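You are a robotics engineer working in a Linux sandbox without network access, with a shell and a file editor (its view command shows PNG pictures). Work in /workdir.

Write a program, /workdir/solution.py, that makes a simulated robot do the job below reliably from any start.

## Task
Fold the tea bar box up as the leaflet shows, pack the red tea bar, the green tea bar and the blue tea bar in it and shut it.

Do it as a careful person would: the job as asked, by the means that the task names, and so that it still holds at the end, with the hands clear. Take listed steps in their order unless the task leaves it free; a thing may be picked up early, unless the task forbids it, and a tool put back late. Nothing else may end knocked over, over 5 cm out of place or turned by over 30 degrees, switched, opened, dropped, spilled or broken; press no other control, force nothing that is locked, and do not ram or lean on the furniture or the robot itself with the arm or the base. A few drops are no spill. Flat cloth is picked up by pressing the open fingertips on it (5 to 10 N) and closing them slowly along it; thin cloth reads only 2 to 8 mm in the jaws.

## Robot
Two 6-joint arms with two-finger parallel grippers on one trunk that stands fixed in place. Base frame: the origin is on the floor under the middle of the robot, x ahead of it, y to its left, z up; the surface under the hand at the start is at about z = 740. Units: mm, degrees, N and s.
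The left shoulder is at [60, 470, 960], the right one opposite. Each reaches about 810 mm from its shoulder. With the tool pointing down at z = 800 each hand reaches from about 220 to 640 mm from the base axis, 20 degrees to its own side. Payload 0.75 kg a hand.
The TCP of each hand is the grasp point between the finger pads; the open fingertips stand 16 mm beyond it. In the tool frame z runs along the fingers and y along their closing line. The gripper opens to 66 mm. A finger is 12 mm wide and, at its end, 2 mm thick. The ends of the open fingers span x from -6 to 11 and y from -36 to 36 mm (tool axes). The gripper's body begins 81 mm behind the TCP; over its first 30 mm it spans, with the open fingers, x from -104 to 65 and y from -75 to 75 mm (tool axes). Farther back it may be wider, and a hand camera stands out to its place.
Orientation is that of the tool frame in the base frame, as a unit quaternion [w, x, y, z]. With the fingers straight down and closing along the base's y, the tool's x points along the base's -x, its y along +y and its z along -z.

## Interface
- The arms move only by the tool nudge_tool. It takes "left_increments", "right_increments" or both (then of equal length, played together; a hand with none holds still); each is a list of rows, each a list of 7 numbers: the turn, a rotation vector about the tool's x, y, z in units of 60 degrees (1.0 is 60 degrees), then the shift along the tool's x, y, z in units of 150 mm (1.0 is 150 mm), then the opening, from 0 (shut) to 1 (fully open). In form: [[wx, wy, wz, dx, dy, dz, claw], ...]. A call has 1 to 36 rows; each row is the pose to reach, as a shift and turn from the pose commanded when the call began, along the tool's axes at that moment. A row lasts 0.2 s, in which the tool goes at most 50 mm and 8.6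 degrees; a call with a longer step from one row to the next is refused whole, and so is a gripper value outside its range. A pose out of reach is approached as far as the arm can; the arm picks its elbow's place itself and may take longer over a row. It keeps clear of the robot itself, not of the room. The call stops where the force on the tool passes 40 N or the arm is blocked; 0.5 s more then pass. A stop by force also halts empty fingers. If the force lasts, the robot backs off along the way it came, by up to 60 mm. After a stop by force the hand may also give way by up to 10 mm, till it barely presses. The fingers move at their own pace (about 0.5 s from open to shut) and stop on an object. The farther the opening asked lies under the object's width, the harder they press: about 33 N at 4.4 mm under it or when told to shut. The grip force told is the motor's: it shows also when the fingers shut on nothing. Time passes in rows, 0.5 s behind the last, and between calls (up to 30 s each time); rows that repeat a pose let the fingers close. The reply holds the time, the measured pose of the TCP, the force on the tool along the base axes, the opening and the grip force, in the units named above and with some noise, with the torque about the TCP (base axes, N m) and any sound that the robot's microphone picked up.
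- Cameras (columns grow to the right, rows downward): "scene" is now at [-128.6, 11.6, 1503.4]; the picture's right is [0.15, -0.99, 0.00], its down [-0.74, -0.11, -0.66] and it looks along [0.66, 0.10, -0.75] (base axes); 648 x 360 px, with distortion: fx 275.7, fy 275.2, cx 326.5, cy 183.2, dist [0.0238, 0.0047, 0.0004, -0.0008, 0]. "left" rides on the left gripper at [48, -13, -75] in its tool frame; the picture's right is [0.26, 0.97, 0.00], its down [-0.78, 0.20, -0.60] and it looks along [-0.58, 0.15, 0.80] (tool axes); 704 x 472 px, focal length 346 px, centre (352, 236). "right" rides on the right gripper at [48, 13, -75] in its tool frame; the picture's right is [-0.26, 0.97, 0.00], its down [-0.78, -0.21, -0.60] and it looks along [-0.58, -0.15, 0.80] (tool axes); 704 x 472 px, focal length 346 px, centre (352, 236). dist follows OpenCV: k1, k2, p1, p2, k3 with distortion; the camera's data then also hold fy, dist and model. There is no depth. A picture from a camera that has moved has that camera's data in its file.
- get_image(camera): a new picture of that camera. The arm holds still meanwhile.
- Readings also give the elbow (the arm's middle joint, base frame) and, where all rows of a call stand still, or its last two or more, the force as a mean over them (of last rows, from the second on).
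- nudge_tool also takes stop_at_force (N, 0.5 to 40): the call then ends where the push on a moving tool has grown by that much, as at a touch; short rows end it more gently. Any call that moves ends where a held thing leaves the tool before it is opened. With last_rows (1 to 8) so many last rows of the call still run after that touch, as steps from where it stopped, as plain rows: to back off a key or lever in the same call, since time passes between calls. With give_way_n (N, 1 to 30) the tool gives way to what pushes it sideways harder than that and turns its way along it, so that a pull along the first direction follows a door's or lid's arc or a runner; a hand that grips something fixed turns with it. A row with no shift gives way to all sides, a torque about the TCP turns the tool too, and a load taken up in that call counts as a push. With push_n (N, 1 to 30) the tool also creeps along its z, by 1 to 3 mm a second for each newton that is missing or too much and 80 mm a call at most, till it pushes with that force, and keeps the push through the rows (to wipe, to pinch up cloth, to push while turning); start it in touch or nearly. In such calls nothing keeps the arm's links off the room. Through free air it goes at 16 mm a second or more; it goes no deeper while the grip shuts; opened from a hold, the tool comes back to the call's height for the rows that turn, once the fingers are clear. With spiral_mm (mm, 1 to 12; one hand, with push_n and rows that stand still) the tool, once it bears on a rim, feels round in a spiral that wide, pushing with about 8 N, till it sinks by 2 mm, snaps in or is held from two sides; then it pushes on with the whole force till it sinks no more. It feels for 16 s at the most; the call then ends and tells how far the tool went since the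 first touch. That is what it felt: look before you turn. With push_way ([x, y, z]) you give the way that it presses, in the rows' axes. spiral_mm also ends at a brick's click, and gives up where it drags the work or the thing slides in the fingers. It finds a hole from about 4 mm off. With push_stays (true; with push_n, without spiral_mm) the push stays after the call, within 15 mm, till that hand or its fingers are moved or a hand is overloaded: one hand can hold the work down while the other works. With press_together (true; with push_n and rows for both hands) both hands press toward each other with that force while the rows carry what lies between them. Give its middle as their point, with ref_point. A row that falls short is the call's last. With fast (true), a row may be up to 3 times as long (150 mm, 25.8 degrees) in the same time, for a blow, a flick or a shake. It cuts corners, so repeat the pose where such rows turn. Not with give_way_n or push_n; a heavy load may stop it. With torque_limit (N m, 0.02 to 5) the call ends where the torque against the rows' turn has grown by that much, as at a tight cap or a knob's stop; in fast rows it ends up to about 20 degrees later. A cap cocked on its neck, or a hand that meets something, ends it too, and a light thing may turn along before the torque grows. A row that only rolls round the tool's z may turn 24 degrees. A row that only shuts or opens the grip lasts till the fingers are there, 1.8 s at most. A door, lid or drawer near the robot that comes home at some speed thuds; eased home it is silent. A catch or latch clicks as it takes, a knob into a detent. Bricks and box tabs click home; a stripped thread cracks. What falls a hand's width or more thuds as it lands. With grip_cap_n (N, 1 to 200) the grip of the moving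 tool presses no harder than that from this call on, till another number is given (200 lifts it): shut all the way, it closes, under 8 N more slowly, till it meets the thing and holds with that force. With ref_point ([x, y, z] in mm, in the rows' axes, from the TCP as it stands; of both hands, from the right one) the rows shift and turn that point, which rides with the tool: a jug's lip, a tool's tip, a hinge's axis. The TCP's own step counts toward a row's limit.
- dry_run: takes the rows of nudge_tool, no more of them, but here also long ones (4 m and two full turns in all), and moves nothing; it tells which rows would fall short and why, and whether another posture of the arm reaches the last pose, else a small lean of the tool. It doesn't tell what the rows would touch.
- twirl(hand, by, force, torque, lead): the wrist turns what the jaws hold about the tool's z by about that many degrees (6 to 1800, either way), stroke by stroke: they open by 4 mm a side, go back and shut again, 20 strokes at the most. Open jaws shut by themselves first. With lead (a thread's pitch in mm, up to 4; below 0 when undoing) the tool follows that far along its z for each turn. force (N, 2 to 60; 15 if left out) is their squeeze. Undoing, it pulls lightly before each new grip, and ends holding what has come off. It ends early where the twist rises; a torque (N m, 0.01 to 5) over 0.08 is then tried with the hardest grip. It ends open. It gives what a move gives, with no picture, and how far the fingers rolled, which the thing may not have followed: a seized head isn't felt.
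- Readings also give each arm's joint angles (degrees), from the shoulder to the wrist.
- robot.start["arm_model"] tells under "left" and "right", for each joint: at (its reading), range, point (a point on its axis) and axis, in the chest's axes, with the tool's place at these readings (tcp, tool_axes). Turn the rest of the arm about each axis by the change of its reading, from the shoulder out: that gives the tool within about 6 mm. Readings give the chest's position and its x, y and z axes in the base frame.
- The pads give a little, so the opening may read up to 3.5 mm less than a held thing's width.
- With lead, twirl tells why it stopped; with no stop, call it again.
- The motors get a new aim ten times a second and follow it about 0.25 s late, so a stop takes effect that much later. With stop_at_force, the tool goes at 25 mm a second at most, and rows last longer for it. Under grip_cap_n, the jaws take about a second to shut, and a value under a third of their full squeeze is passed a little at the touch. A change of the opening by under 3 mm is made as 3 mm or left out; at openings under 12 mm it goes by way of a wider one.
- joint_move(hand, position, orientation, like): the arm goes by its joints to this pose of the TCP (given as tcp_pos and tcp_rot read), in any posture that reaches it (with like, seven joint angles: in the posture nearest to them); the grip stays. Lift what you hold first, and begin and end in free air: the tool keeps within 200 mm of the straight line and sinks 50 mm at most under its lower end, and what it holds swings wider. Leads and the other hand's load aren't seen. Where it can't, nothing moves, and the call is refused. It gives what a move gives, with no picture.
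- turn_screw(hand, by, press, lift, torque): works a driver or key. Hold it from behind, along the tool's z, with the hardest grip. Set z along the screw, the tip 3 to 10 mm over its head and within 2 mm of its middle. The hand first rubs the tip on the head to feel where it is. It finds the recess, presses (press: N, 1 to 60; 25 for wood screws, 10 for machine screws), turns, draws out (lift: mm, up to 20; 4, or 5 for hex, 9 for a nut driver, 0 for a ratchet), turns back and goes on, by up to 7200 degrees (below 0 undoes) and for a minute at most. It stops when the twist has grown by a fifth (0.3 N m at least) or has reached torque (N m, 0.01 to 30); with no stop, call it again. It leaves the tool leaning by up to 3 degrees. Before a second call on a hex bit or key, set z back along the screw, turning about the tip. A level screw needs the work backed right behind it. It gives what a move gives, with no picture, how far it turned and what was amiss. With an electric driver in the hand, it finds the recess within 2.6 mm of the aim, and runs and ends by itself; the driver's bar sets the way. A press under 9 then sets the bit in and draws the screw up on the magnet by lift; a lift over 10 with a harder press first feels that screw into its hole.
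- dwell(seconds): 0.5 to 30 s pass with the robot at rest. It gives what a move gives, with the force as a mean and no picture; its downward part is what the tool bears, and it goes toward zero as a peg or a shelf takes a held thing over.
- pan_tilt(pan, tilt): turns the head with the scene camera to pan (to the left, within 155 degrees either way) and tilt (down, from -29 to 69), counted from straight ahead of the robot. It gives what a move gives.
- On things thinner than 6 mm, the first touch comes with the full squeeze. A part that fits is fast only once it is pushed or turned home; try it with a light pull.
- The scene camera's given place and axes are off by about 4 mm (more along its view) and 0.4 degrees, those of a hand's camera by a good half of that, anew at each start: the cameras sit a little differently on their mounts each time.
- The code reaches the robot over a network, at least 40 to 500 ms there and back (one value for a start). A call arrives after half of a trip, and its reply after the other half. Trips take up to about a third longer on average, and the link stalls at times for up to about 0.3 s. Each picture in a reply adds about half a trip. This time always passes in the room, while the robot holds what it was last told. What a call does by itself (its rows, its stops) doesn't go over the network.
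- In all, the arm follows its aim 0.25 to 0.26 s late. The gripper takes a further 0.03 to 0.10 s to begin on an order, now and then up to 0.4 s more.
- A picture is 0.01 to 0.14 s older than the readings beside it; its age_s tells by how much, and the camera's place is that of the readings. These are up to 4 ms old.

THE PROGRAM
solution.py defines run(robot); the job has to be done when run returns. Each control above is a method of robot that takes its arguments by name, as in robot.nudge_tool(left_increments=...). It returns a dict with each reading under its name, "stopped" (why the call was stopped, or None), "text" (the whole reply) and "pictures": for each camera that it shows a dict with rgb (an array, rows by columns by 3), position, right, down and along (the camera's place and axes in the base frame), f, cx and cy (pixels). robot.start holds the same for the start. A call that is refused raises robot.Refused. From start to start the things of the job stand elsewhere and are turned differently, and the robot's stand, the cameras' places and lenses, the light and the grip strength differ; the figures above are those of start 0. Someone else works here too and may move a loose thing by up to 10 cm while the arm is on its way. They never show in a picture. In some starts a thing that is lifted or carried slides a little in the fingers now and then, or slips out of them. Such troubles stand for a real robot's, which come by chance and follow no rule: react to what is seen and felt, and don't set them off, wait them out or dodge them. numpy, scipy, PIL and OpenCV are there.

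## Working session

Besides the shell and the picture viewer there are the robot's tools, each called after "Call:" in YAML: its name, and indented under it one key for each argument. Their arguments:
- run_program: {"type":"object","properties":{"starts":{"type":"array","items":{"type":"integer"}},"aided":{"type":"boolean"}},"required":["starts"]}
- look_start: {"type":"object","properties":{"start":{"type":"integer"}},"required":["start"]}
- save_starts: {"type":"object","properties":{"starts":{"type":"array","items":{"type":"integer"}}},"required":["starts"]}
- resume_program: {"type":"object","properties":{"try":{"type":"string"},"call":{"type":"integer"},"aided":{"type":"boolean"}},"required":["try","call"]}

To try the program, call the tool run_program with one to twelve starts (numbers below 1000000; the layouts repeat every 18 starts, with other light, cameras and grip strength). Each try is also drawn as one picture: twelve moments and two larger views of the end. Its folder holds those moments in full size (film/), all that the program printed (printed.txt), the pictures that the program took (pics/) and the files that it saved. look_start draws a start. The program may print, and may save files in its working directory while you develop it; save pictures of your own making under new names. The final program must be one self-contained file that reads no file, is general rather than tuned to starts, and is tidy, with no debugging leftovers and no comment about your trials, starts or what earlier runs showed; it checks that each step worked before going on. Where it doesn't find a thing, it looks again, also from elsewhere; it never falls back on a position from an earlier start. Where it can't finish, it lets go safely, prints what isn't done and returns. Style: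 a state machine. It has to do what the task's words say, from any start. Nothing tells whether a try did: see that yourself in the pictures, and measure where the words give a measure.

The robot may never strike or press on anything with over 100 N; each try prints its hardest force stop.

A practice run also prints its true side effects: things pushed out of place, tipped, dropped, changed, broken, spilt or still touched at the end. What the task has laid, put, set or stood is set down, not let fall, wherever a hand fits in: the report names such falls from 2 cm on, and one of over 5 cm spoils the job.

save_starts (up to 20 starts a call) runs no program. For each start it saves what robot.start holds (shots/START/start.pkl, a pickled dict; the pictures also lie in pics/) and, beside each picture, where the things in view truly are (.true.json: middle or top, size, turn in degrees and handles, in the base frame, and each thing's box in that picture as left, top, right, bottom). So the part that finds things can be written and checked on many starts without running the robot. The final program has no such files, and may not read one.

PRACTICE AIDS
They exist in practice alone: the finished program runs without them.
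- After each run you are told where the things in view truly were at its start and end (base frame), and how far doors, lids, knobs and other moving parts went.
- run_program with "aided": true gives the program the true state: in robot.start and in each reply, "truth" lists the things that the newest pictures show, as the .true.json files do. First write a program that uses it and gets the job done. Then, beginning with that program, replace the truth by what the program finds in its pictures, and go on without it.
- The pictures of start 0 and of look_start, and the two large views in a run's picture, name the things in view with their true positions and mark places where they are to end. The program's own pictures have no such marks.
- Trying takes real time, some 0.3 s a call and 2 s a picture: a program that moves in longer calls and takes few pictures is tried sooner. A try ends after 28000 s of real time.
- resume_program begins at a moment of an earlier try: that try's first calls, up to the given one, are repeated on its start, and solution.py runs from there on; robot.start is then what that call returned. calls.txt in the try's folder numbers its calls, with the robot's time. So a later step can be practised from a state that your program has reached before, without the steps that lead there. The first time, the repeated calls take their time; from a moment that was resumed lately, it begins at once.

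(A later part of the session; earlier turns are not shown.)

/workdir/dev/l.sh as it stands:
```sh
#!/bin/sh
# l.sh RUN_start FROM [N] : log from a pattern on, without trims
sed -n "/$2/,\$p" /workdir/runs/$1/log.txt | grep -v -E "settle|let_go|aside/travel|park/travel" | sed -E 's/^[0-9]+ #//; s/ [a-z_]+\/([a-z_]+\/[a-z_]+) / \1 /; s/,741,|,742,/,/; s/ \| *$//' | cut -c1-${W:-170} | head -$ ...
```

```bash
cd /workdir; cat src/c_vision.py; cat dev/wrap.py
```

```text
# ------------------------------------------------------------------ seeing

Unknown = namedtuple("Unknown", "holder key expected spread")
Trace = namedtuple("Trace", "view thing owner points planes weight")

HEAD_TILT = 52
CLEAR_Y = -180.0  # the box is worked on to the left of this line
PLAN_STEP = 4.0
PLAN_X, PLAN_Y = np.arange(100, 840, PLAN_STEP), np.arange(-460, 800, PLAN_STEP)
PLAN = np.stack(np.meshgrid(PLAN_X, PLAN_Y, [TABLE_Z], indexing="ij"), -1)[:, :, 0]
WORK_TOP = (abs(PLAN[..., 0] - 450) < 200) & (abs(PLAN[..., 1] - 100) < 450)


def sample(image, pixels):
    """An image's values between its pixels; 0 outside it."""
    u, v = np.moveaxis(pixels.astype(np.float32), -1, 0)
    return cv2.remap(image.astype(np.float32), u, v, cv2.INTER_LINEAR).reshape(u.shape + image.shape[2:])


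def painted(size, polygons):
    """A mask of the given polygons."""
    mask = np.zeros(size, np.uint8)
    for polygon in polygons:
        cv2.fillPoly(mask, [np.round(np.clip(polygon, -3000, 3000) * 8).astype(np.int32)], 1, shift=3)
    return mask


def given_pose(picture):
    """Where a picture's data say that its camera was."""
    return Pose(picture["position"], turn(turn_of(np.array([picture[k] for k in ("right", "down", "along")]).T)))


class Camera:
    """What is known of a camera: how far it sits off its given place, and the table's tint in it."""

    def __init__(self, picture, arm=None):
        self.arm = arm
        self.seat = arm and arm.forward(arm.q).inverse() @ given_pose(picture)
        self.mount = np.zeros(6)
        self.tint = None

    def unknowns(self):
        """Its mount's turn and shift and, on an arm, the errors of the joint readings."""
        found = [Unknown(self.mount, k, 0, s) for k, s in enumerate([0.35] * 3 + [3.0] * 3)]
        if self.arm:
            found += [Unknown(self.arm.offset, k, 0, s) for k, s in enumerate([1.0, 0.6, 0.6, 2.5, 2.0, 3.0])]
        return found


class View:
    """One picture, with its pixels sorted by colour."""

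    def __init__(self, camera, picture):
        self.camera, arm = camera, camera.arm
        self.focal = vec(picture["f"], picture.get("fy", picture["f"]))
        self.centre = vec(picture["cx"], picture["cy"]) - 0.5
        self.distortion = picture.get("dist")
        self.given = given_pose(picture)
        self.q = arm and arm.inverse(self.given @ camera.seat.inverse(), arm.q)
        self.sort(cv2.GaussianBlur(picture["rgb"].astype(np.float32), (0, 0), 0.9 if arm else 0.6) + 4)

    def sort(self, rgb):
        """Sorts the pixels by their tint against the pale green of the table."""
        light, tint = rgb.mean(2), np.log(rgb[..., :2] / rgb[..., 1:])
        if self.camera.tint is None:
            top = sample(np.dstack([tint, light]), self.pixels(PLAN))[WORK_TOP]
            top = top[(top[:, 0] < 0.01) & (top[:, 2] > 0.6 * np.percentile(top[:, 2], 95))]
            self.camera.tint = np.median(top[:, :2], 0)
        red, yellow = np.moveaxis(tint - self.camera.tint, 2, 0)
        greyness, bright = 0.435 * red - 0.9 * yellow, np.percentile(light, 85)
        self.light = light
        self.masks = {
            "table": (abs(red - 0.02) < 0.13) & (abs(yellow) < 0.14) & (greyness < 0.12) & (light > 0.3 * bright),
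            "card": (abs(red - 0.38) < 0.22) & (abs(greyness + 0.07) < 0.17) & (light > 0.22 * bright),
            "dark": light < 0.5 * bright,
        }
        print_size = np.ones((9, 9) if self.camera.arm else (3, 3))
        for colour, mask in (("red", (red > 0.62) & (red > 6 * yellow + 0.3)),
                             ("green", (yellow - red > 0.26) & (red < -0.1)),
                             ("blue", (yellow + red < -0.22) & (yellow < -0.23))):
            mask = (mask & (light > 0.18 * bright)).astype(np.uint8)
            self.masks[colour] = cv2.morphologyEx(mask, cv2.MORPH_CLOSE, print_size) > 0
        self.greenness = rgb[..., 1] * np.exp(self.camera.tint[0] + 0.31) - rgb[..., 0]

    @property
    def tool(self):
        return self.camera.arm.forward(self.q + self.camera.arm.offset)

    @property
    def pose(self):
        mount = Pose(self.camera.mount[3:], turn(self.camera.mount[:3]))
        return self.tool @ mount @ self.camera.seat if self.camera.arm else self.given @ mount

    def pixels(self, points):
        local = self.pose.inverse() @ points
        p = np.clip(local[..., :2] / np.maximum(local[..., 2:], 1.0), -4, 4)
        if self.distortion is not None:
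            k1, k2, p1, p2, k3 = self.distortion
            r, xy = (p * p).sum(-1, keepdims=True), p.prod(-1, keepdims=True)
            p = p * (1 + r * (k1 + r * (k2 + r * k3))) + 2 * xy * [p1, p2] + (r + 2 * p * p) * [p2, p1]
        return p * self.focal + self.centre

    def plan(self, image, height=0.0):
        """An image as seen from straight above, for things at that height over the table."""
        return sample(image, self.pixels(PLAN + height * Z))

    def shadow(self, thing):
        """The polygons of the table that a thing hides."""
        eye = self.pose.p
        for polygon in thing.shape.polygons(thing.frames()):
            yield (eye + (polygon - eye) * (eye[2] - TABLE_Z) / np.maximum(eye[2] - polygon[:, 2:], 10))[:, :2]

    def cover(self, thing):
        """The pixels that a thing should cover."""
        polygons = list(thing.shape.polygons(thing.frames()))
        if not polygons:
            return np.zeros(self.light.shape, np.uint8)
        ends = np.cumsum([len(polygon) for polygon in polygons])[:-1]
        return painted(self.light.shape, np.split(self.pixels(np.concatenate(polygons)), ends))

    def contrast(self, colour):
        """The pixels inside a thing of that colour, those around it, and an image that rises from one to the other."""
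        if colour == "card":
            return self.masks["card"], self.masks["table"], self.greenness
        if colour == "dark":
            return self.masks["dark"], ~self.masks["dark"], self.light
        return self.masks[colour], self.masks["card"] | self.masks["table"], 60.0 * ~self.masks[colour]

    def trace(self, thing, reach):
        """Pairs the points of a thing's outline with the edges seen up to `reach` mm from them."""
        eye, frames = self.pose, thing.frames()
        owner, local, along, outward = thing.shape.contour(frames, eye.p)
        points = placed(frames, owner, local)
        along, outward = (placed(frames, owner, local + way) - points for way in (along, outward))
        across = np.cross(along, points - eye.p)
        across *= np.sign((across * outward).sum(1, keepdims=True)) / np.linalg.norm(across, axis=1, keepdims=True)
        grain = np.linalg.norm(points - eye.p, axis=1, keepdims=True) / self.focal[0]
        step = np.minimum(grain / 2, 0.75)
        margin, count = 8, int(reach / np.median(step))
        offsets = np.arange(-count - margin, count + margin + 1) * step
        pixels = self.pixels(points[:, None] + across[:, None] * offsets[..., None])
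        inside, around, image = self.contrast(thing.colour)
        rise = np.gradient(gaussian_filter1d(sample(image, pixels), 1.5), axis=1)[:, margin:-margin]
        rise *= (sample(inside, pixels)[:, :-2 * margin] > 0.5) & (sample(around, pixels)[:, 2 * margin:] > 0.5)
        offsets = offsets[:, margin:-margin]
        best = np.argmax(rise * (1 - 0.5 * abs(offsets) / reach), 1)[:, None]
        seen = points + across * np.take_along_axis(offsets, best, 1)
        free = sample(self.cover(thing), self.pixels(points + across * np.maximum(5, 1.6 * grain))[None])[0] < 0.5
        good = free & (np.take_along_axis(rise, best, 1)[:, 0] > 1.0) & (abs(best[:, 0] - count) < count)
        planes = np.cross(along, seen - eye.p) @ eye.R
        planes /= np.linalg.norm(planes, axis=1, keepdims=True)
        return Trace(self, thing, owner[good], local[good], planes[good], 1 / (0.5 + 0.4 * grain[good, 0]))


def placed(frames, owner, points):
    """Points given in their owners' frames, in the base frame."""
    R, p = np.array([frame.R for frame in frames]), np.array([frame.p for frame in frames])
    return np.einsum("nij,nj->ni", R[owner], points) + p[owner]


def misses(traces):
    """How far each traced point lies from its edge, in units of the error to be expected."""
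    eyes = {view: view.pose.inverse() for view in {trace.view for trace in traces}}
    frames = {thing: thing.frames() for thing in {trace.thing for trace in traces}}
    return np.concatenate([((eyes[t.view] @ placed(frames[t.thing], t.owner, t.points)) * t.planes).sum(1) * t.weight
                           for t in traces])


def adjust(sightings, unknowns, reaches):
    """Changes the unknowns till the outlines of the things fit the views; returns how many points fit."""
    expected, spread = np.array([(u.expected, u.spread) for u in unknowns], float).T
    for reach in reaches:
        traces = [view.trace(thing, reach) for view, thing in sightings]
        now, off = np.array([u.holder[u.key] for u in unknowns]), misses(traces)
        slopes = []
        for u, value in zip(unknowns, now):
            u.holder[u.key] = value + 0.02
            slopes.append((misses(traces) - off) / 0.02)
            u.holder[u.key] = value
        slopes, change = np.array(slopes), np.zeros(len(now))
        for scale in np.geomspace(reach, max(reach / 8, 0.8), 8):
            weighted = slopes * 0.25 / (1 + ((off + change @ slopes) / scale) ** 2) * min(1, 6 / reach) ** 2
            change = np.linalg.solve(weighted @ slopes.T + np.diag(spread ** -2),
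                                     (expected - now) / spread ** 2 - weighted @ off)
        for u, value in zip(unknowns, now + change):
            u.holder[u.key] = value
    return int((abs(misses(traces)) < 1.5).sum())


def place_unknowns(thing, spread=30.0):
    return [Unknown(thing.place, k, thing.place[k], spread) for k in range(3)]


def search(view, thing, yaws, loyalty=0.0):
    """Moves a thing to where on the table it best fits a view, with a bonus for staying; returns how well it fits."""
    inside, around, _ = view.contrast(thing.colour)
    half = int(1.5 * abs(thing.shape.points).max() / PLAN_STEP) + 8
    evidence = cv2.copyMakeBorder(view.plan(np.dstack([inside, around])), *[half] * 4, cv2.BORDER_CONSTANT)
    old = thing.place.copy()
    near = loyalty * (np.linalg.norm(PLAN[..., :2] - old[:2], axis=2) < 7)
    best = 0, old
    for thing.place[2] in yaws:
        cover = painted((2 * half + 1,) * 2, [((polygon - thing.place[:2]) / PLAN_STEP + half)[:, ::-1]
                                              for polygon in view.shadow(thing)]).astype(np.float32)
        pattern = np.dstack([2 * cover - cv2.dilate(cover, np.ones((9, 9))), -cover]) / cover.sum()
        scores = cv2.matchTemplate(evidence, pattern, cv2.TM_CCORR) + near * (abs(thing.place[2] - old[2]) < 5)
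        _, score, _, (j, i) = cv2.minMaxLoc(scores)
        if score > best[0]:
            best = score, (PLAN_X[i], PLAN_Y[j], thing.place[2])
    thing.place[:] = best[1]
    return best[0]


def search_fold(views, box, name):
    """Sets a crease to the angle at which the box covers the most card and the least table in the views."""
    expected, scores = box.angles[name], {}
    evidence = [(view.masks["card"].astype(float) - view.masks["table"])
                * (np.linalg.norm(view.pose.p - box.pose.p) / view.focal[0]) ** 2 for view in views]
    for box.angles[name] in np.arange(expected % 5 - 55, 125, 5):
        angle = box.angles[name]
        scores[angle] = sum(e[view.cover(box) > 0].sum() for view, e in zip(views, evidence)) - 3 * abs(angle - expected)
    box.angles[name] = max(scores, key=scores.get)


def free_spot(view, bar, shoulder):
    """The cost of sliding a bar clear of the box's work place to where it can be taken, and the place to slide it to."""
    def cells(points):
        return ((points[..., :2] - PLAN[0, 0, :2]) / PLAN_STEP)[..., ::-1]

    own = cv2.dilate(painted(PLAN.shape[:2], map(cells, view.shadow(bar))), np.ones((5, 5)))
    blocked = cv2.morphologyEx(((view.plan(view.masks["table"]) < 0.5) & (own == 0)).astype(np.float32),
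                               cv2.MORPH_OPEN, np.ones((3, 3)))
    corners = (bar.corners - bar.pose.p)[:, :2]
    foot = painted((45, 45), [corners[:, ::-1] / PLAN_STEP + 22]).astype(np.float32)
    touching, crowding = (cv2.filter2D(blocked, -1, cv2.dilate(foot, np.ones((k, k)))) for k in (3, 15))
    goals = PLAN[::2, ::2, :2].reshape(-1, 2)
    goals = goals[(goals[:, 0] > 290) & (goals[:, 1] + corners[:, 1].max() < CLEAR_Y - 18)
                  & (abs(np.linalg.norm(goals - shoulder[:2], axis=1) - 430) < 115)]
    ways = cells(np.linspace(bar.place[:2], goals, 20))
    length = np.linalg.norm(goals - bar.place[:2], axis=1)
    cost = length * (1 + 0.5 * sample(touching, ways).mean(0)) + 6 * sample(crowding, ways[-1:])[0]
    return cost.min() - length[cost.argmin()], vec(*goals[cost.argmin()], bar.place[2])


class Eyes:
    """Takes the pictures and keeps what they have shown."""

    def __init__(self, robot, arms):
        self.robot = robot
        self.cameras = {name: Camera(robot.start["pictures"][name], arms.get(name)) for name in ("scene", *HANDS)}
        self.flat_sightings = []

    def look(self, name):
        return View(self.cameras[name], self.robot.get_image(camera=name)["pictures"][name])

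    def scene_views(self):
        """Views of the table with the head straight on and then, as long as more are asked for, turned aside."""
        yield self.look("scene")
        for pan in (25, -25):
            self.robot.pan_tilt(pan=pan, tilt=HEAD_TILT)
            view = self.look("scene")
            self.robot.pan_tilt(pan=0, tilt=HEAD_TILT)
            yield view

    def find_blank(self):
        """The flat blank, and the view that shows it."""
        for view in self.scene_views():
            box = Box([400, 50, 0])
            if search(view, box, range(-90, 91, 4)) > 0.3:
                adjust([(view, box)], place_unknowns(box), (12, 6, 4))
                return box, view
        raise Trouble("the flat box is not to be seen")

    def calibrate(self, box, views):
        """Fits the arms' and the cameras' errors to these and all earlier views of the flat blank."""
        blank = Box(box.place)
        self.flat_sightings += [(view, blank) for view in views]
        fingers = [(view, Fingers(view)) for view in views if view.camera.arm]
        known = {name: camera.unknowns() for name, camera in self.cameras.items()}
        places = [u for b in {b: 0 for _, b in self.flat_sightings} for u in place_unknowns(b)]
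        adjust(fingers, [u for hand in HANDS for u in known[hand][3:6]], (7, 3))
        if len(self.flat_sightings) == len(views):
            joints = [u for hand in HANDS for u in known[hand][6:]]
            adjust(self.flat_sightings, places + known["scene"] + joints, (45, 32, 22, 14, 9))
        adjust(self.flat_sightings + fingers, places + sum(known.values(), []), (6, 4, 3, 2))
        box.place[:] = blank.place
        for hand in HANDS:
            off = misses([view.trace(blank, 5) for view in views if view.camera is self.cameras[hand]])
            if (abs(off) < 1.5).sum() < max(60, 0.7 * len(off)):
                self.flat_sightings.clear()
                raise Trouble(f"the {hand} hand's pictures do not fit the flat box")

    def inspect(self, box, folds=(), hands=()):
        """Brings the box's place up to date, and its folds, of which those named may be far from what is expected."""
        views = [self.look(name) for name in ("scene", *hands)]
        expected, old = dict(box.angles), box.place.copy()
        for name in folds:
            search_fold(views, box, name)
        if search(views[0], box, old[2] + np.arange(-30, 31, 3), loyalty=0.04) < 0.2:
            box.place[:] = old
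            raise Trouble("the box is not to be seen")
        if np.linalg.norm(box.place[:2] - old[:2]) < 7 and abs(box.place[2] - old[2]) < 5:
            box.place[:] = old
        else:
            box.angles.update(expected)
            for name in folds:
                search_fold(views, box, name)
        angles = [Unknown(box.angles, name, angle, 10 if name in folds else 3)
                  for name, angle in box.angles.items() if angle or name in folds]
        adjust([(view, box) for view in views], place_unknowns(box, 8) + angles, (9, 6, 4, 3))
        return views

    def find_bar(self, colour, views):
        """The bar of that colour as the first of the views that shows it has it, or None."""
        for view in views:
            bar = Bar(colour, [420, -200, 0])
            if search(view, bar, range(0, 180, 15)) > 0.1 and search(view, bar, range(0, 180, 6)) > 0.27:
                adjust([(view, bar)], place_unknowns(bar), (12, 6, 4))
                return bar
        return None


def clutter_in(view):
    """The plan of what stands on the far part of the table besides the box and the bars."""
    other = ~np.any(list(view.masks.values()), 0)
    return cv2.morphologyEx((view.plan(other) > 0.5).astype(np.uint8), cv2.MORPH_OPEN, np.ones((5, 5))) \
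        * (PLAN[..., 0] > 400)

# ---------------- development wrapper: logging only
import pickle, sys, traceback
from scipy.optimize import least_squares
np.set_printoptions(precision=1, suppress=True, linewidth=200)
LOG=open('log.txt','w'); JQ=open('jq.txt','w')
def log(*a): print(*a,file=LOG,flush=True)
NM={'left side':'near side','right side':'far side','left front ear':'near front ear','right front ear':'far front ear','left back ear':'near back ear','right back ear':'far back ear','left lid wing':'near wing','right lid wing':'far wing','lid flap':'flap'}
def short(k): return ''.join(w[0] for w in k.split()).upper()+('g' if 'wing' in k else '')
def truth(r): return {NM.get(n,n):t for t in r.get('truth',[]) for n in [t['name'].replace('tea bar box ','')]}
def true_place(T):
    K=[k for k in ('near side','far side','front wall','back wall') if k in T]; b=T['tea bar box']; c=np.array(b['centre'],float)
    A=np.array([(0,0)]+[PANELS[k].hinge for k in K],float); B=np.array([c[:2]]+[T[k]['pivot'][:2] for k in K])
    return least_squares(lambda x:np.r_[((A@turn(Z*x[2])[:2,:2].T+x[:2])-B).ravel(),x[2]-b['yaw']],[c[0],c[1],b['yaw']]).x
def iv(v): return '('+','.join(f'{x:.0f}' if abs(x)>=.5 else '0' for x in v)+')'
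RANGE=[[-175.0, 175.0], [-104.0, 70.0], [0.0, 0.0], [2.0, 178.0], [-175.0, 175.0], [-105.0, 126.0], [-175.0, 175.0]]
class Counted:
    def __init__(s,robot):
        s.r=robot; s.n=0; s.Refused=robot.Refused; s.start=dict(robot.start); s.start.setdefault('arm_model',{h:{'range':RANGE} for h in HANDS}); s.last=s.start; s.scene=s.start
        if STATE:
            d=pickle.loads(STATE); s.start={**d['reading'],**s.start,'pictures':dict.fromkeys(('scene',*HANDS),dict(position=[0,0,0],right=X,down=Y,along=Z))}; s.last=s.scene=s.start
    def __getattr__(s,k):
        def f(**a):
            s.n+=1; t=s.last.get('time',0); s.last=getattr(s.r,k)(**a); s.last.setdefault('time',t)
            if a.get('camera')=='scene': s.scene=s.last
            return s.last
        return f
J=[None]; LAST={}; SEEN=[]
def where():
    f=sys._getframe(2); out=[]
    while f:
        n=f.f_code.co_name
        if n not in('play','go','send','w_send','report','run','w_state','<module>','w_inspect') and f.f_globals is globals(): out.append(n)
        f=f.f_back
    return '/'.join(out[:3][::-1])
def changes(r):
    T=truth(r); s=''
    for k in PANELS:
        if k in T and abs(T[k]['now']-LAST.get(k,0))>=1.5: LAST[k]=T[k]['now']; s+=f" {short(k)}={LAST[k]:.0f}"
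    if 'tea bar box' in T:
        b=T['tea bar box']; p=vec(*b['centre'],b['yaw'],b['tilt'] or 0)
        if abs(p-LAST.get('box',0)).max()>=2: LAST['box']=p; s+=' box'+iv(p)
    for t in r.get('truth',[]):
        if t['name']=='tea bar':
            p=vec(*t['centre'],t['yaw'],t['tilt'] or 0)
            if not any(abs(p-o).max()<3 for o in LAST.setdefault('bars',[])): LAST['bars'].append(p); s+=' bar'+iv(p)
    return s
_send=Mover.send
def w_send(self,steps,**o):
    n=self.robot.n; q0={h:self.arms[h].q.copy() for h in steps}
    try: return _send(self,steps,**o)
    finally: report(self,steps,q0)
def report(self,steps,q0):
    job=J[0]; r=self.reply; s=''; stop=r['stopped']
    inv=job.box.pose.inverse() if job.box else Pose()
    for h,a in self.arms.items():
        if h in steps or 'lever' in where(): s+=f" {h[0].upper()}{iv(inv@(a.pose@(TIP*Z)))} e{iv(inv.R@a.miss)} F{iv(inv.R@a.force)} w{a.width:.0f}"
    if 'settle' in where() or where().endswith('approach'):
        for h in steps: a=self.arms[h]; print('JQ',self.robot.n,h,where().endswith('settle'),*np.round(np.r_[a.q-a.aim,a.q-q0[h],a.way,a.lag.ravel(),a.q],3),file=JQ,flush=True)
    extra=[l for l in r['text'].split('\n') if any(k in l for k in('sound','short','hear','click','slip'))]
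    log(f"{r['time']:.0f} #{self.robot.n} {where()}{s} |{changes(r)}",f'STOP {stop[:90]}' if stop else '',*extra)
Mover.send=w_send
_rec=Mover.recover
def w_rec(self,stop):
    log('  REC',stop[:150]); return _rec(self,stop)
Mover.recover=w_rec
def compare(box,tag):
    r=J[0].robot.scene; T=truth(r); s=''
    if 'tea bar box' in T: s+=' err'+str(box.place-true_place(T))
    for k,v in box.angles.items():
        t=T[k]['now'] if k in T else None
        if abs(v)>2 or t and abs(t)>2: s+=f" {short(k)}={v:.0f}"+(f"/{t:.0f}" if t is not None else '')
    log(f"{J[0].robot.last['time']:.0f} #{J[0].robot.n} SEE {tag} {box.place}{s}")
_inspect=Eyes.inspect
def w_inspect(self,box,folds=(),hands=()):
    before=(box.place.copy(),dict(box.angles)); n=self.robot.n
    try: views=_inspect(self,box,folds,hands)
    finally: compare(box,where())
    T=truth(self.robot.scene)
    SEEN.append(dict(n=n,before=before,after=(box.place.copy(),dict(box.angles)),folds=list(folds),truth=self.robot.scene.get('truth'),views=[(name,v.pose.p,v.pose.R,v.focal,v.centre,v.distortion,v.camera.tint) for name,v in zip(('scene',*hands),views)]))
    pickle.dump(SEEN,open('seen.pkl','wb'))
    if HELP:
        for k in box.angles:
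            t=T[k]['now'] if k in T else box.angles[k]
            if abs(box.angles[k]-t)>6: log('  OVERRIDE',k,round(box.angles[k]),round(t)); box.angles[k]=t
    return views
Eyes.inspect=w_inspect
_cal=Eyes.calibrate
def w_cal(self,box,views):
    try: _cal(self,box,views)
    finally:
        compare(box,'calibrate'); blank=Box(box.place)
        for h,c in self.cameras.items():
            m=[abs(misses([v.trace(blank,5)])) for v in views if v.camera is c]
            log('  CAL',h,c.arm.offset if c.arm else '',c.mount,[(int((x<1.5).sum()),len(x),round(float(np.mean(np.minimum(x,2))),2)) for x in m if len(x)])
Eyes.calibrate=w_cal
_fb=Eyes.find_bar
def w_fb(self,colour,views):
    bar=_fb(self,colour,views); B=[t for t in self.robot.last.get('truth',[]) if t['name']=='tea bar']; s=''
    if bar and B:
        t=min(B,key=lambda t:np.hypot(*(bar.place[:2]-t['centre'][:2]))); e=bar.place-[*t['centre'][:2],t['yaw']]; e[2]=(e[2]+90)%180-90; s='err'+iv(e)
    log(f'  BAR {colour}',bar and iv(bar.place),bar and 'in box '+iv(J[0].box.pose.inverse()@bar.pose.p),s); return bar
Eyes.find_bar=w_fb
_print=print
def print(*a,**k):
    _print(*a,**k)
    if 'file' not in k: _print('!!',*a,file=LOG,flush=True)
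class Stop(Exception): pass
ARM=('adrift','lag','way','opening','push','strain','aim','offset')
def wrap_state(name):
    f=getattr(Job,name)
    def w_state(s):
        log(f"{s.robot.last['time']:.0f} #{s.robot.n} STATE {name}")
        if s.box: pickle.dump(dict(state=name,holder=s.hands.holder,n=s.robot.n,arms={h:({k:getattr(a,k) for k in ARM},a.command.p,a.command.R) for h,a in s.arms.items()},reading={k:v for k,v in s.hands.reply.items() if k not in('pictures','truth')},cams={k:(c.mount,c.tint,c.seat and (c.seat.p,c.seat.R)) for k,c in s.eyes.cameras.items()},box=(s.box.place,s.box.angles),clutter=np.packbits(s.hands.clutter),job={k:v for k,v in s.__dict__.items() if k not in('robot','hands','arms','eyes','box')}),open(f'state{s.robot.n}.pkl','wb'))
        if name==STOP or s.failures[name]>=MAXFAIL: raise Stop
        return f(s)
    setattr(Job,name,w_state)
for _n in('survey','clear_table','place_blank','sides','front_ears','back_ears','front_wall','wings','flap','back_wall','pack','shut'): wrap_state(_n)
def run(robot):
    s=J[0]=Job(Counted(robot)); state='survey'
    if STATE:
        d=pickle.loads(STATE); state=d['state']; s.robot.n=d['n']; s.hands.holder=d['holder']; s.box=Box(*d['box']); s.__dict__.update(d['job'])
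        s.hands.clutter=np.unpackbits(d['clutter'])[:s.hands.clutter.size].reshape(s.hands.clutter.shape)
        for h,(a,p,R) in d['arms'].items(): s.arms[h].__dict__.update(a,command=Pose(p,R))
        for k,(m,t,e) in d['cams'].items(): c=s.eyes.cameras[k]; c.mount,c.tint,c.seat=m,t,e and Pose(*e)
    try: s.run(state)
    except Stop: pass
    except Exception: log('!! CRASH',traceback.format_exc())
    log(f"{s.robot.last['time']:.0f} #{s.robot.n} END")
    compare(s.box,'end') if s.box and s.eyes.look('scene') else 0
```

```bash
cd /workdir; ls -ld --time-style=full-iso runs/06[2-5]* | cut -c30-; ls runs/065_start0*; nproc; W=200 dev/l.sh 065_start0 "STATE shut" 40; W=200 dev/l.sh 065_start5 "STATE shut" 30
```

```text
 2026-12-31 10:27:34.932586836 +0000 runs/062_start1
 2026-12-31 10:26:32.552584556 +0000 runs/062_start12
 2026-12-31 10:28:44.592589382 +0000 runs/062_start16
 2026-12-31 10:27:56.804587636 +0000 runs/062_start4
 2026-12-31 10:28:02.280587836 +0000 runs/062_start5
 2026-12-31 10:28:28.892588808 +0000 runs/062_start8
 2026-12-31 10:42:03.868618595 +0000 runs/063_start1
 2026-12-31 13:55:01.433041746 +0000 runs/064_start1
 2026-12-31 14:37:31.681134955 +0000 runs/065_start0
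 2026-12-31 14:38:52.609137913 +0000 runs/065_start13
 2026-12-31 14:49:05.897160328 +0000 runs/065_start17
 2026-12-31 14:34:57.605129324 +0000 runs/065_start2
 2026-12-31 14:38:19.849136716 +0000 runs/065_start3
 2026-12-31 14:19:09.729094680 +0000 runs/065_start4
 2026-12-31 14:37:55.373135821 +0000 runs/065_start5
 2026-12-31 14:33:08.833125348 +0000 runs/065_start7
 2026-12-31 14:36:45.529133268 +0000 runs/065_start8
 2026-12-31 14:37:21.761134593 +0000 runs/065_start9
calls.txt
film
film.png
jq.txt
log.txt
pics
printed.txt
seen.pkl
solution.py
state116.pkl
state18.pkl
state187.pkl
state19.pkl
state208.pkl
state229.pkl
state261.pkl
state335.pkl
state346.pkl
state369.pkl
state445.pkl
state472.pkl
state501.pkl
state527.pkl
state59.pkl
state84.pkl
2
445 STATE shut
446 SEE shut [388.5 -44.7   2.4] err[-0.8  2.2  0.5] FW=92 WT=79/81 IW=100/98 BW=38/41 L=9/5 F=54/53 NS=88/89 NFE=87 NBE=93 NWg=102/93 FS=93/90 FFE=87 FBE=92 FWg=97/92
447 tuck_lid/approach R(7,-73,38) e(5,1,6) F(-2,-1,2) w0
449 tuck_lid/approach L(1,251,108) e(-1,-1,0) F(1,0,0) w0
450 shut/tuck_lid L(5,200,100) e(3,-1,2) F(-1,1,0) w0
451 shut/tuck_lid L(7,-22,92) e(5,1,2) F(-2,4,2) w0 | BW=91 L=64 box(389,-49,2,0) 
452 shut/tuck_lid R(5,-86,93) e(3,1,5) F(0,0,-1) w0
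453 shut/tuck_lid R(4,-63,67) e(2,1,1) F(-2,-2,1) w0 | BW=85 L=74 F=78 box(390,-42,3,0) bar(340,-46,752,-88,0) bar(437,-39,752,91,0) bar(388,-45,752,92,0) 
454 shut/tuck_lid R(4,-56,66) e(2,1,2) F(-1,-1,2) w0 | FBE=90 box(390,-35,2,0) bar(340,-40,752,-88,0) bar(437,-33,752,91,0) bar(389,-39,752,92,0) 
455 shut/tuck_lid L(6,-27,83) e(3,0,2) F(-2,2,1) w0 R(2,-57,56) e(0,2,-1) F(-1,-1,2) w0 | L=78 
456 shut/tuck_lid L(7,-29,81) e(4,0,6) F(-3,6,4) w0 R(3,-56,55) e(0,2,1) F(-3,-5,4) w0 | F=75 
457 shut/tuck_lid L(8,-33,82) e(5,-3,15) F(-4,9,10) w0 R(4,-57,55) e(2,2,1) F(-4,-8,4) w0 | BW=89 L=75 F=80 
458 shut/tuck_lid R(5,-57,55) e(2,-3,1) F(-7,-12,7) w0 | box(392,-34,2,0) 
459 shut/tuck_lid R(2,-94,59) e(-1,7,1) F(2,1,-2) w0 | L=79 F=54 
460 shut/press_lid L(6,-32,64) e(4,-1,4) F(-1,2,1) w0 | L=83 
461 shut/press_lid L(7,-35,58) e(4,-2,6) F(-3,4,4) w0 | BW=91 L=85 F=38 bar(343,-39,752,-88,0) 
462 shut/press_lid L(7,-37,56) e(5,-4,11) F(-2,4,6) w0 | F=28 
463 shut/press_lid L(3,-31,62) e(1,2,-1) F(2,-3,-2) w0 | F=41 box(393,-36,2,0) bar(440,-34,752,91,0) 
464 shut/press_lid L(4,27,123) e(2,0,0) F(1,-1,-1) w0 | BW=73 L=59 
468 SEE shut [391.1 -42.    1.9] err[-1.6 -6.4 -0.4] FW=98 WT=79/81 IW=100/98 BW=21/51 L=79/50 F=88/41 NS=89/89 NFE=89 NBE=93 NWg=102/92 FS=94/90 FFE=89 FBE=92/90 FWg=97/92
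!! shut: the lid has not stayed shut
472 STATE shut
473 SEE shut [391.8 -37.2   1.9] err[-0.9 -1.6 -0.3] FW=96 WT=79/81 IW=100/98 BW=47/51 L=52/50 F=52/41 NS=89/89 NFE=89 NBE=93 NWg=102/92 FS=94/90 FFE=89 FBE=92 FWg=97/92
474 tuck_lid/approach R(6,-75,32) e(3,-1,0) F(-2,-1,2) w0
477 tuck_lid/approach L(-1,151,146) e(-3,3,-3) F(1,-1,1) w0
479 shut/tuck_lid L(4,98,140) e(1,-1,0) F(-2,2,0) w0
480 shut/tuck_lid L(3,-23,92) e(1,0,2) F(-1,3,2) w0 | BW=85 L=72 box(394,-40,2,0) bar(344,-45,752,-88,0) bar(441,-38,752,91,0) bar(393,-44,752,91,0) 
481 shut/tuck_lid R(1,-85,87) e(-2,2,-1) F(0,0,-2) w0
482 shut/tuck_lid R(1,-59,67) e(-1,4,1) F(-2,-3,2) w0 | L=75 F=70 box(395,-29,1,0) bar(345,-33,752,-90,0) bar(442,-29,752,89,0) bar(393,-33,752,90,0) 
483 shut/tuck_lid R(2,-54,65) e(0,3,1) F(-2,-2,2) w0 | box(396,-23,1,0) bar(346,-29,752,-90,0) bar(443,-24,752,89,0) bar(394,-29,752,90,0) 
484 shut/tuck_lid L(2,-27,84) e(0,-1,2) F(-2,2,2) w0 R(1,-55,59) e(-2,3,2) F(1,-1,1) w0 | L=78 F=68 
485 shut/tuck_lid L(3,-30,76) e(1,-1,2) F(-1,2,2) w0 R(2,-54,56) e(-1,4,2) F(-3,-2,1) w0 | L=82 F=62 
486 shut/tuck_lid L(3,-33,68) e(1,-2,1) F(-1,2,3) w0 R(2,-54,56) e(-1,4,2) F(-2,-2,2) w0 | BW=87 L=84 F=54 
487 shut/tuck_lid R(2,-50,56) e(0,4,2) F(-3,-3,2) w0
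488 shut/tuck_lid R(-1,-100,55) e(-4,1,-3) F(2,2,-2) w0
489 shut/press_lid L(3,-34,63) e(1,-2,3) F(-1,1,4) w0 | L=86 F=46 
490 shut/press_lid L(3,-36,59) e(1,-4,6) F(-2,3,4) w0 | BW=90 F=36 
491 shut/press_lid L(4,-38,57) e(1,-5,11) F(-2,3,6) w0 | F=28 
492 shut/press_lid L(0,-32,64) e(-3,1,1) F(2,-2,-2) w0 | L=84 F=41 
493 shut/press_lid L(1,27,123) e(-1,0,0) F(2,-2,0) w0 | BW=74 L=60 
436 STATE shut
437 SEE shut [385.9 -50.4   0.1] err[-3.4  1.  -0.2] FW=106 WT=80/80 IW=100/99 BW=32/41 L=12/0 F=52/54 NS=89/89 NFE=90 NBE=93 NWg=94/93 FS=93/90 FFE=88 FBE=93 FWg=94/88
438 tuck_lid/approach R(3,-75,33) e(0,-1,1) F(-1,0,0) w0
439 tuck_lid/approach L(5,262,100) e(3,1,2) F(2,0,1) w0
440 shut/tuck_lid L(2,211,87) e(-1,1,0) F(-1,1,1) w0
441 shut/tuck_lid L(7,-20,90) e(5,3,0) F(-1,3,2) w0 | BW=91 L=64 box(389,-55,0,0) bar(339,-55,752,-91,0) bar(439,-60,752,90,0) bar(388,-54,752,-90,0) 
442 shut/tuck_lid R(-2,-89,86) e(-4,-1,-2) F(0,0,-2) w0
443 shut/tuck_lid R(3,-64,67) e(0,0,1) F(-1,-3,2) w0 | BW=85 L=74 F=76 box(391,-49,0,0) 
444 shut/tuck_lid R(4,-58,67) e(1,-1,3) F(-2,-3,1) w0 | FBE=90 box(392,-43,1,0) bar(342,-46,752,-90,0) bar(441,-50,752,90,0) bar(390,-44,752,-90,0) 
445 shut/tuck_lid L(4,-24,81) e(1,3,0) F(-1,3,0) w0 R(5,-60,58) e(2,-1,1) F(-1,0,2) w0 | L=78 
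446 shut/tuck_lid L(4,-27,74) e(2,2,0) F(-3,2,1) w0 R(6,-61,55) e(3,-3,1) F(-2,-2,2) w0 | L=81 F=68 
447 shut/tuck_lid L(4,-29,68) e(2,2,1) F(-1,2,1) w0 R(6,-61,55) e(4,-2,1) F(-2,-1,1) w0 | L=84 F=56 
448 shut/tuck_lid R(5,-56,55) e(3,-2,1) F(-2,-3,1) w0 | F=59 box(392,-40,0,0) bar(342,-43,752,-91,0) 
449 shut/tuck_lid R(4,-107,52) e(1,-5,-6) F(2,1,-1) w0 | BW=86 F=55 
450 shut/press_lid L(4,-31,62) e(1,1,2) F(-2,1,2) w0 | L=86 F=49 
451 shut/press_lid L(4,-33,58) e(2,0,5) F(-2,2,3) w0 | BW=89 F=40 
452 shut/press_lid L(5,-35,54) e(2,-2,9) F(-2,5,6) w0 | F=26 
453 shut/press_lid L(3,-31,60) e(0,1,-3) F(1,-1,-1) w0 | F=42 
454 shut/press_lid L(4,27,120) e(2,0,-3) F(2,-2,-1) w0 | BW=74 L=60 
458 SEE shut [386.3 -47.4  -0.1] err[-5.4 -7.3 -0.7] FW=106 WT=80/80 IW=100/99 BW=16/51 L=85/51 F=88/42 NS=89/89 NFE=91 NBE=93 NWg=94/92 FS=93/90 FFE=89 FBE=93/90 FWg=94/88
!! shut: the lid has not stayed shut
462 STATE shut
463 SEE shut [386.8 -42.5  -0.6] err[-4.8 -2.3 -1.1] FW=106 WT=80/80 IW=100/99 BW=46/51 L=54/51 F=52/42 NS=89/89 NFE=91 NBE=93 NWg=94/92 FS=93/90 FFE=89 FBE=93 FWg=94/88
464 tuck_lid/approach R(2,-74,31) e(-1,1,-1) F(-2,-1,2) w0
465 tuck_lid/approach L(2,151,148) e(-1,2,-1) F(0,1,0) w0
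466 shut/tuck_lid L(3,100,138) e(0,1,-1) F(-2,2,1) w0
467 shut/tuck_lid L(5,-22,91) e(2,2,1) F(-1,3,0) w0 | BW=84 L=72 box(393,-45,0,0) bar(343,-49,752,-91,0) bar(442,-53,752,90,0) bar(391,-47,752,-90,0) 
468 shut/tuck_lid R(-1,-88,87) e(-3,-1,-1) F(-1,0,-2) w0
469 shut/tuck_lid R(1,-63,65) e(-2,0,-1) F(-2,-4,1) w0 | F=82 
470 shut/tuck_lid R(1,-59,63) e(-2,-1,-1) F(-3,-4,-0) w0 | F=91 
```

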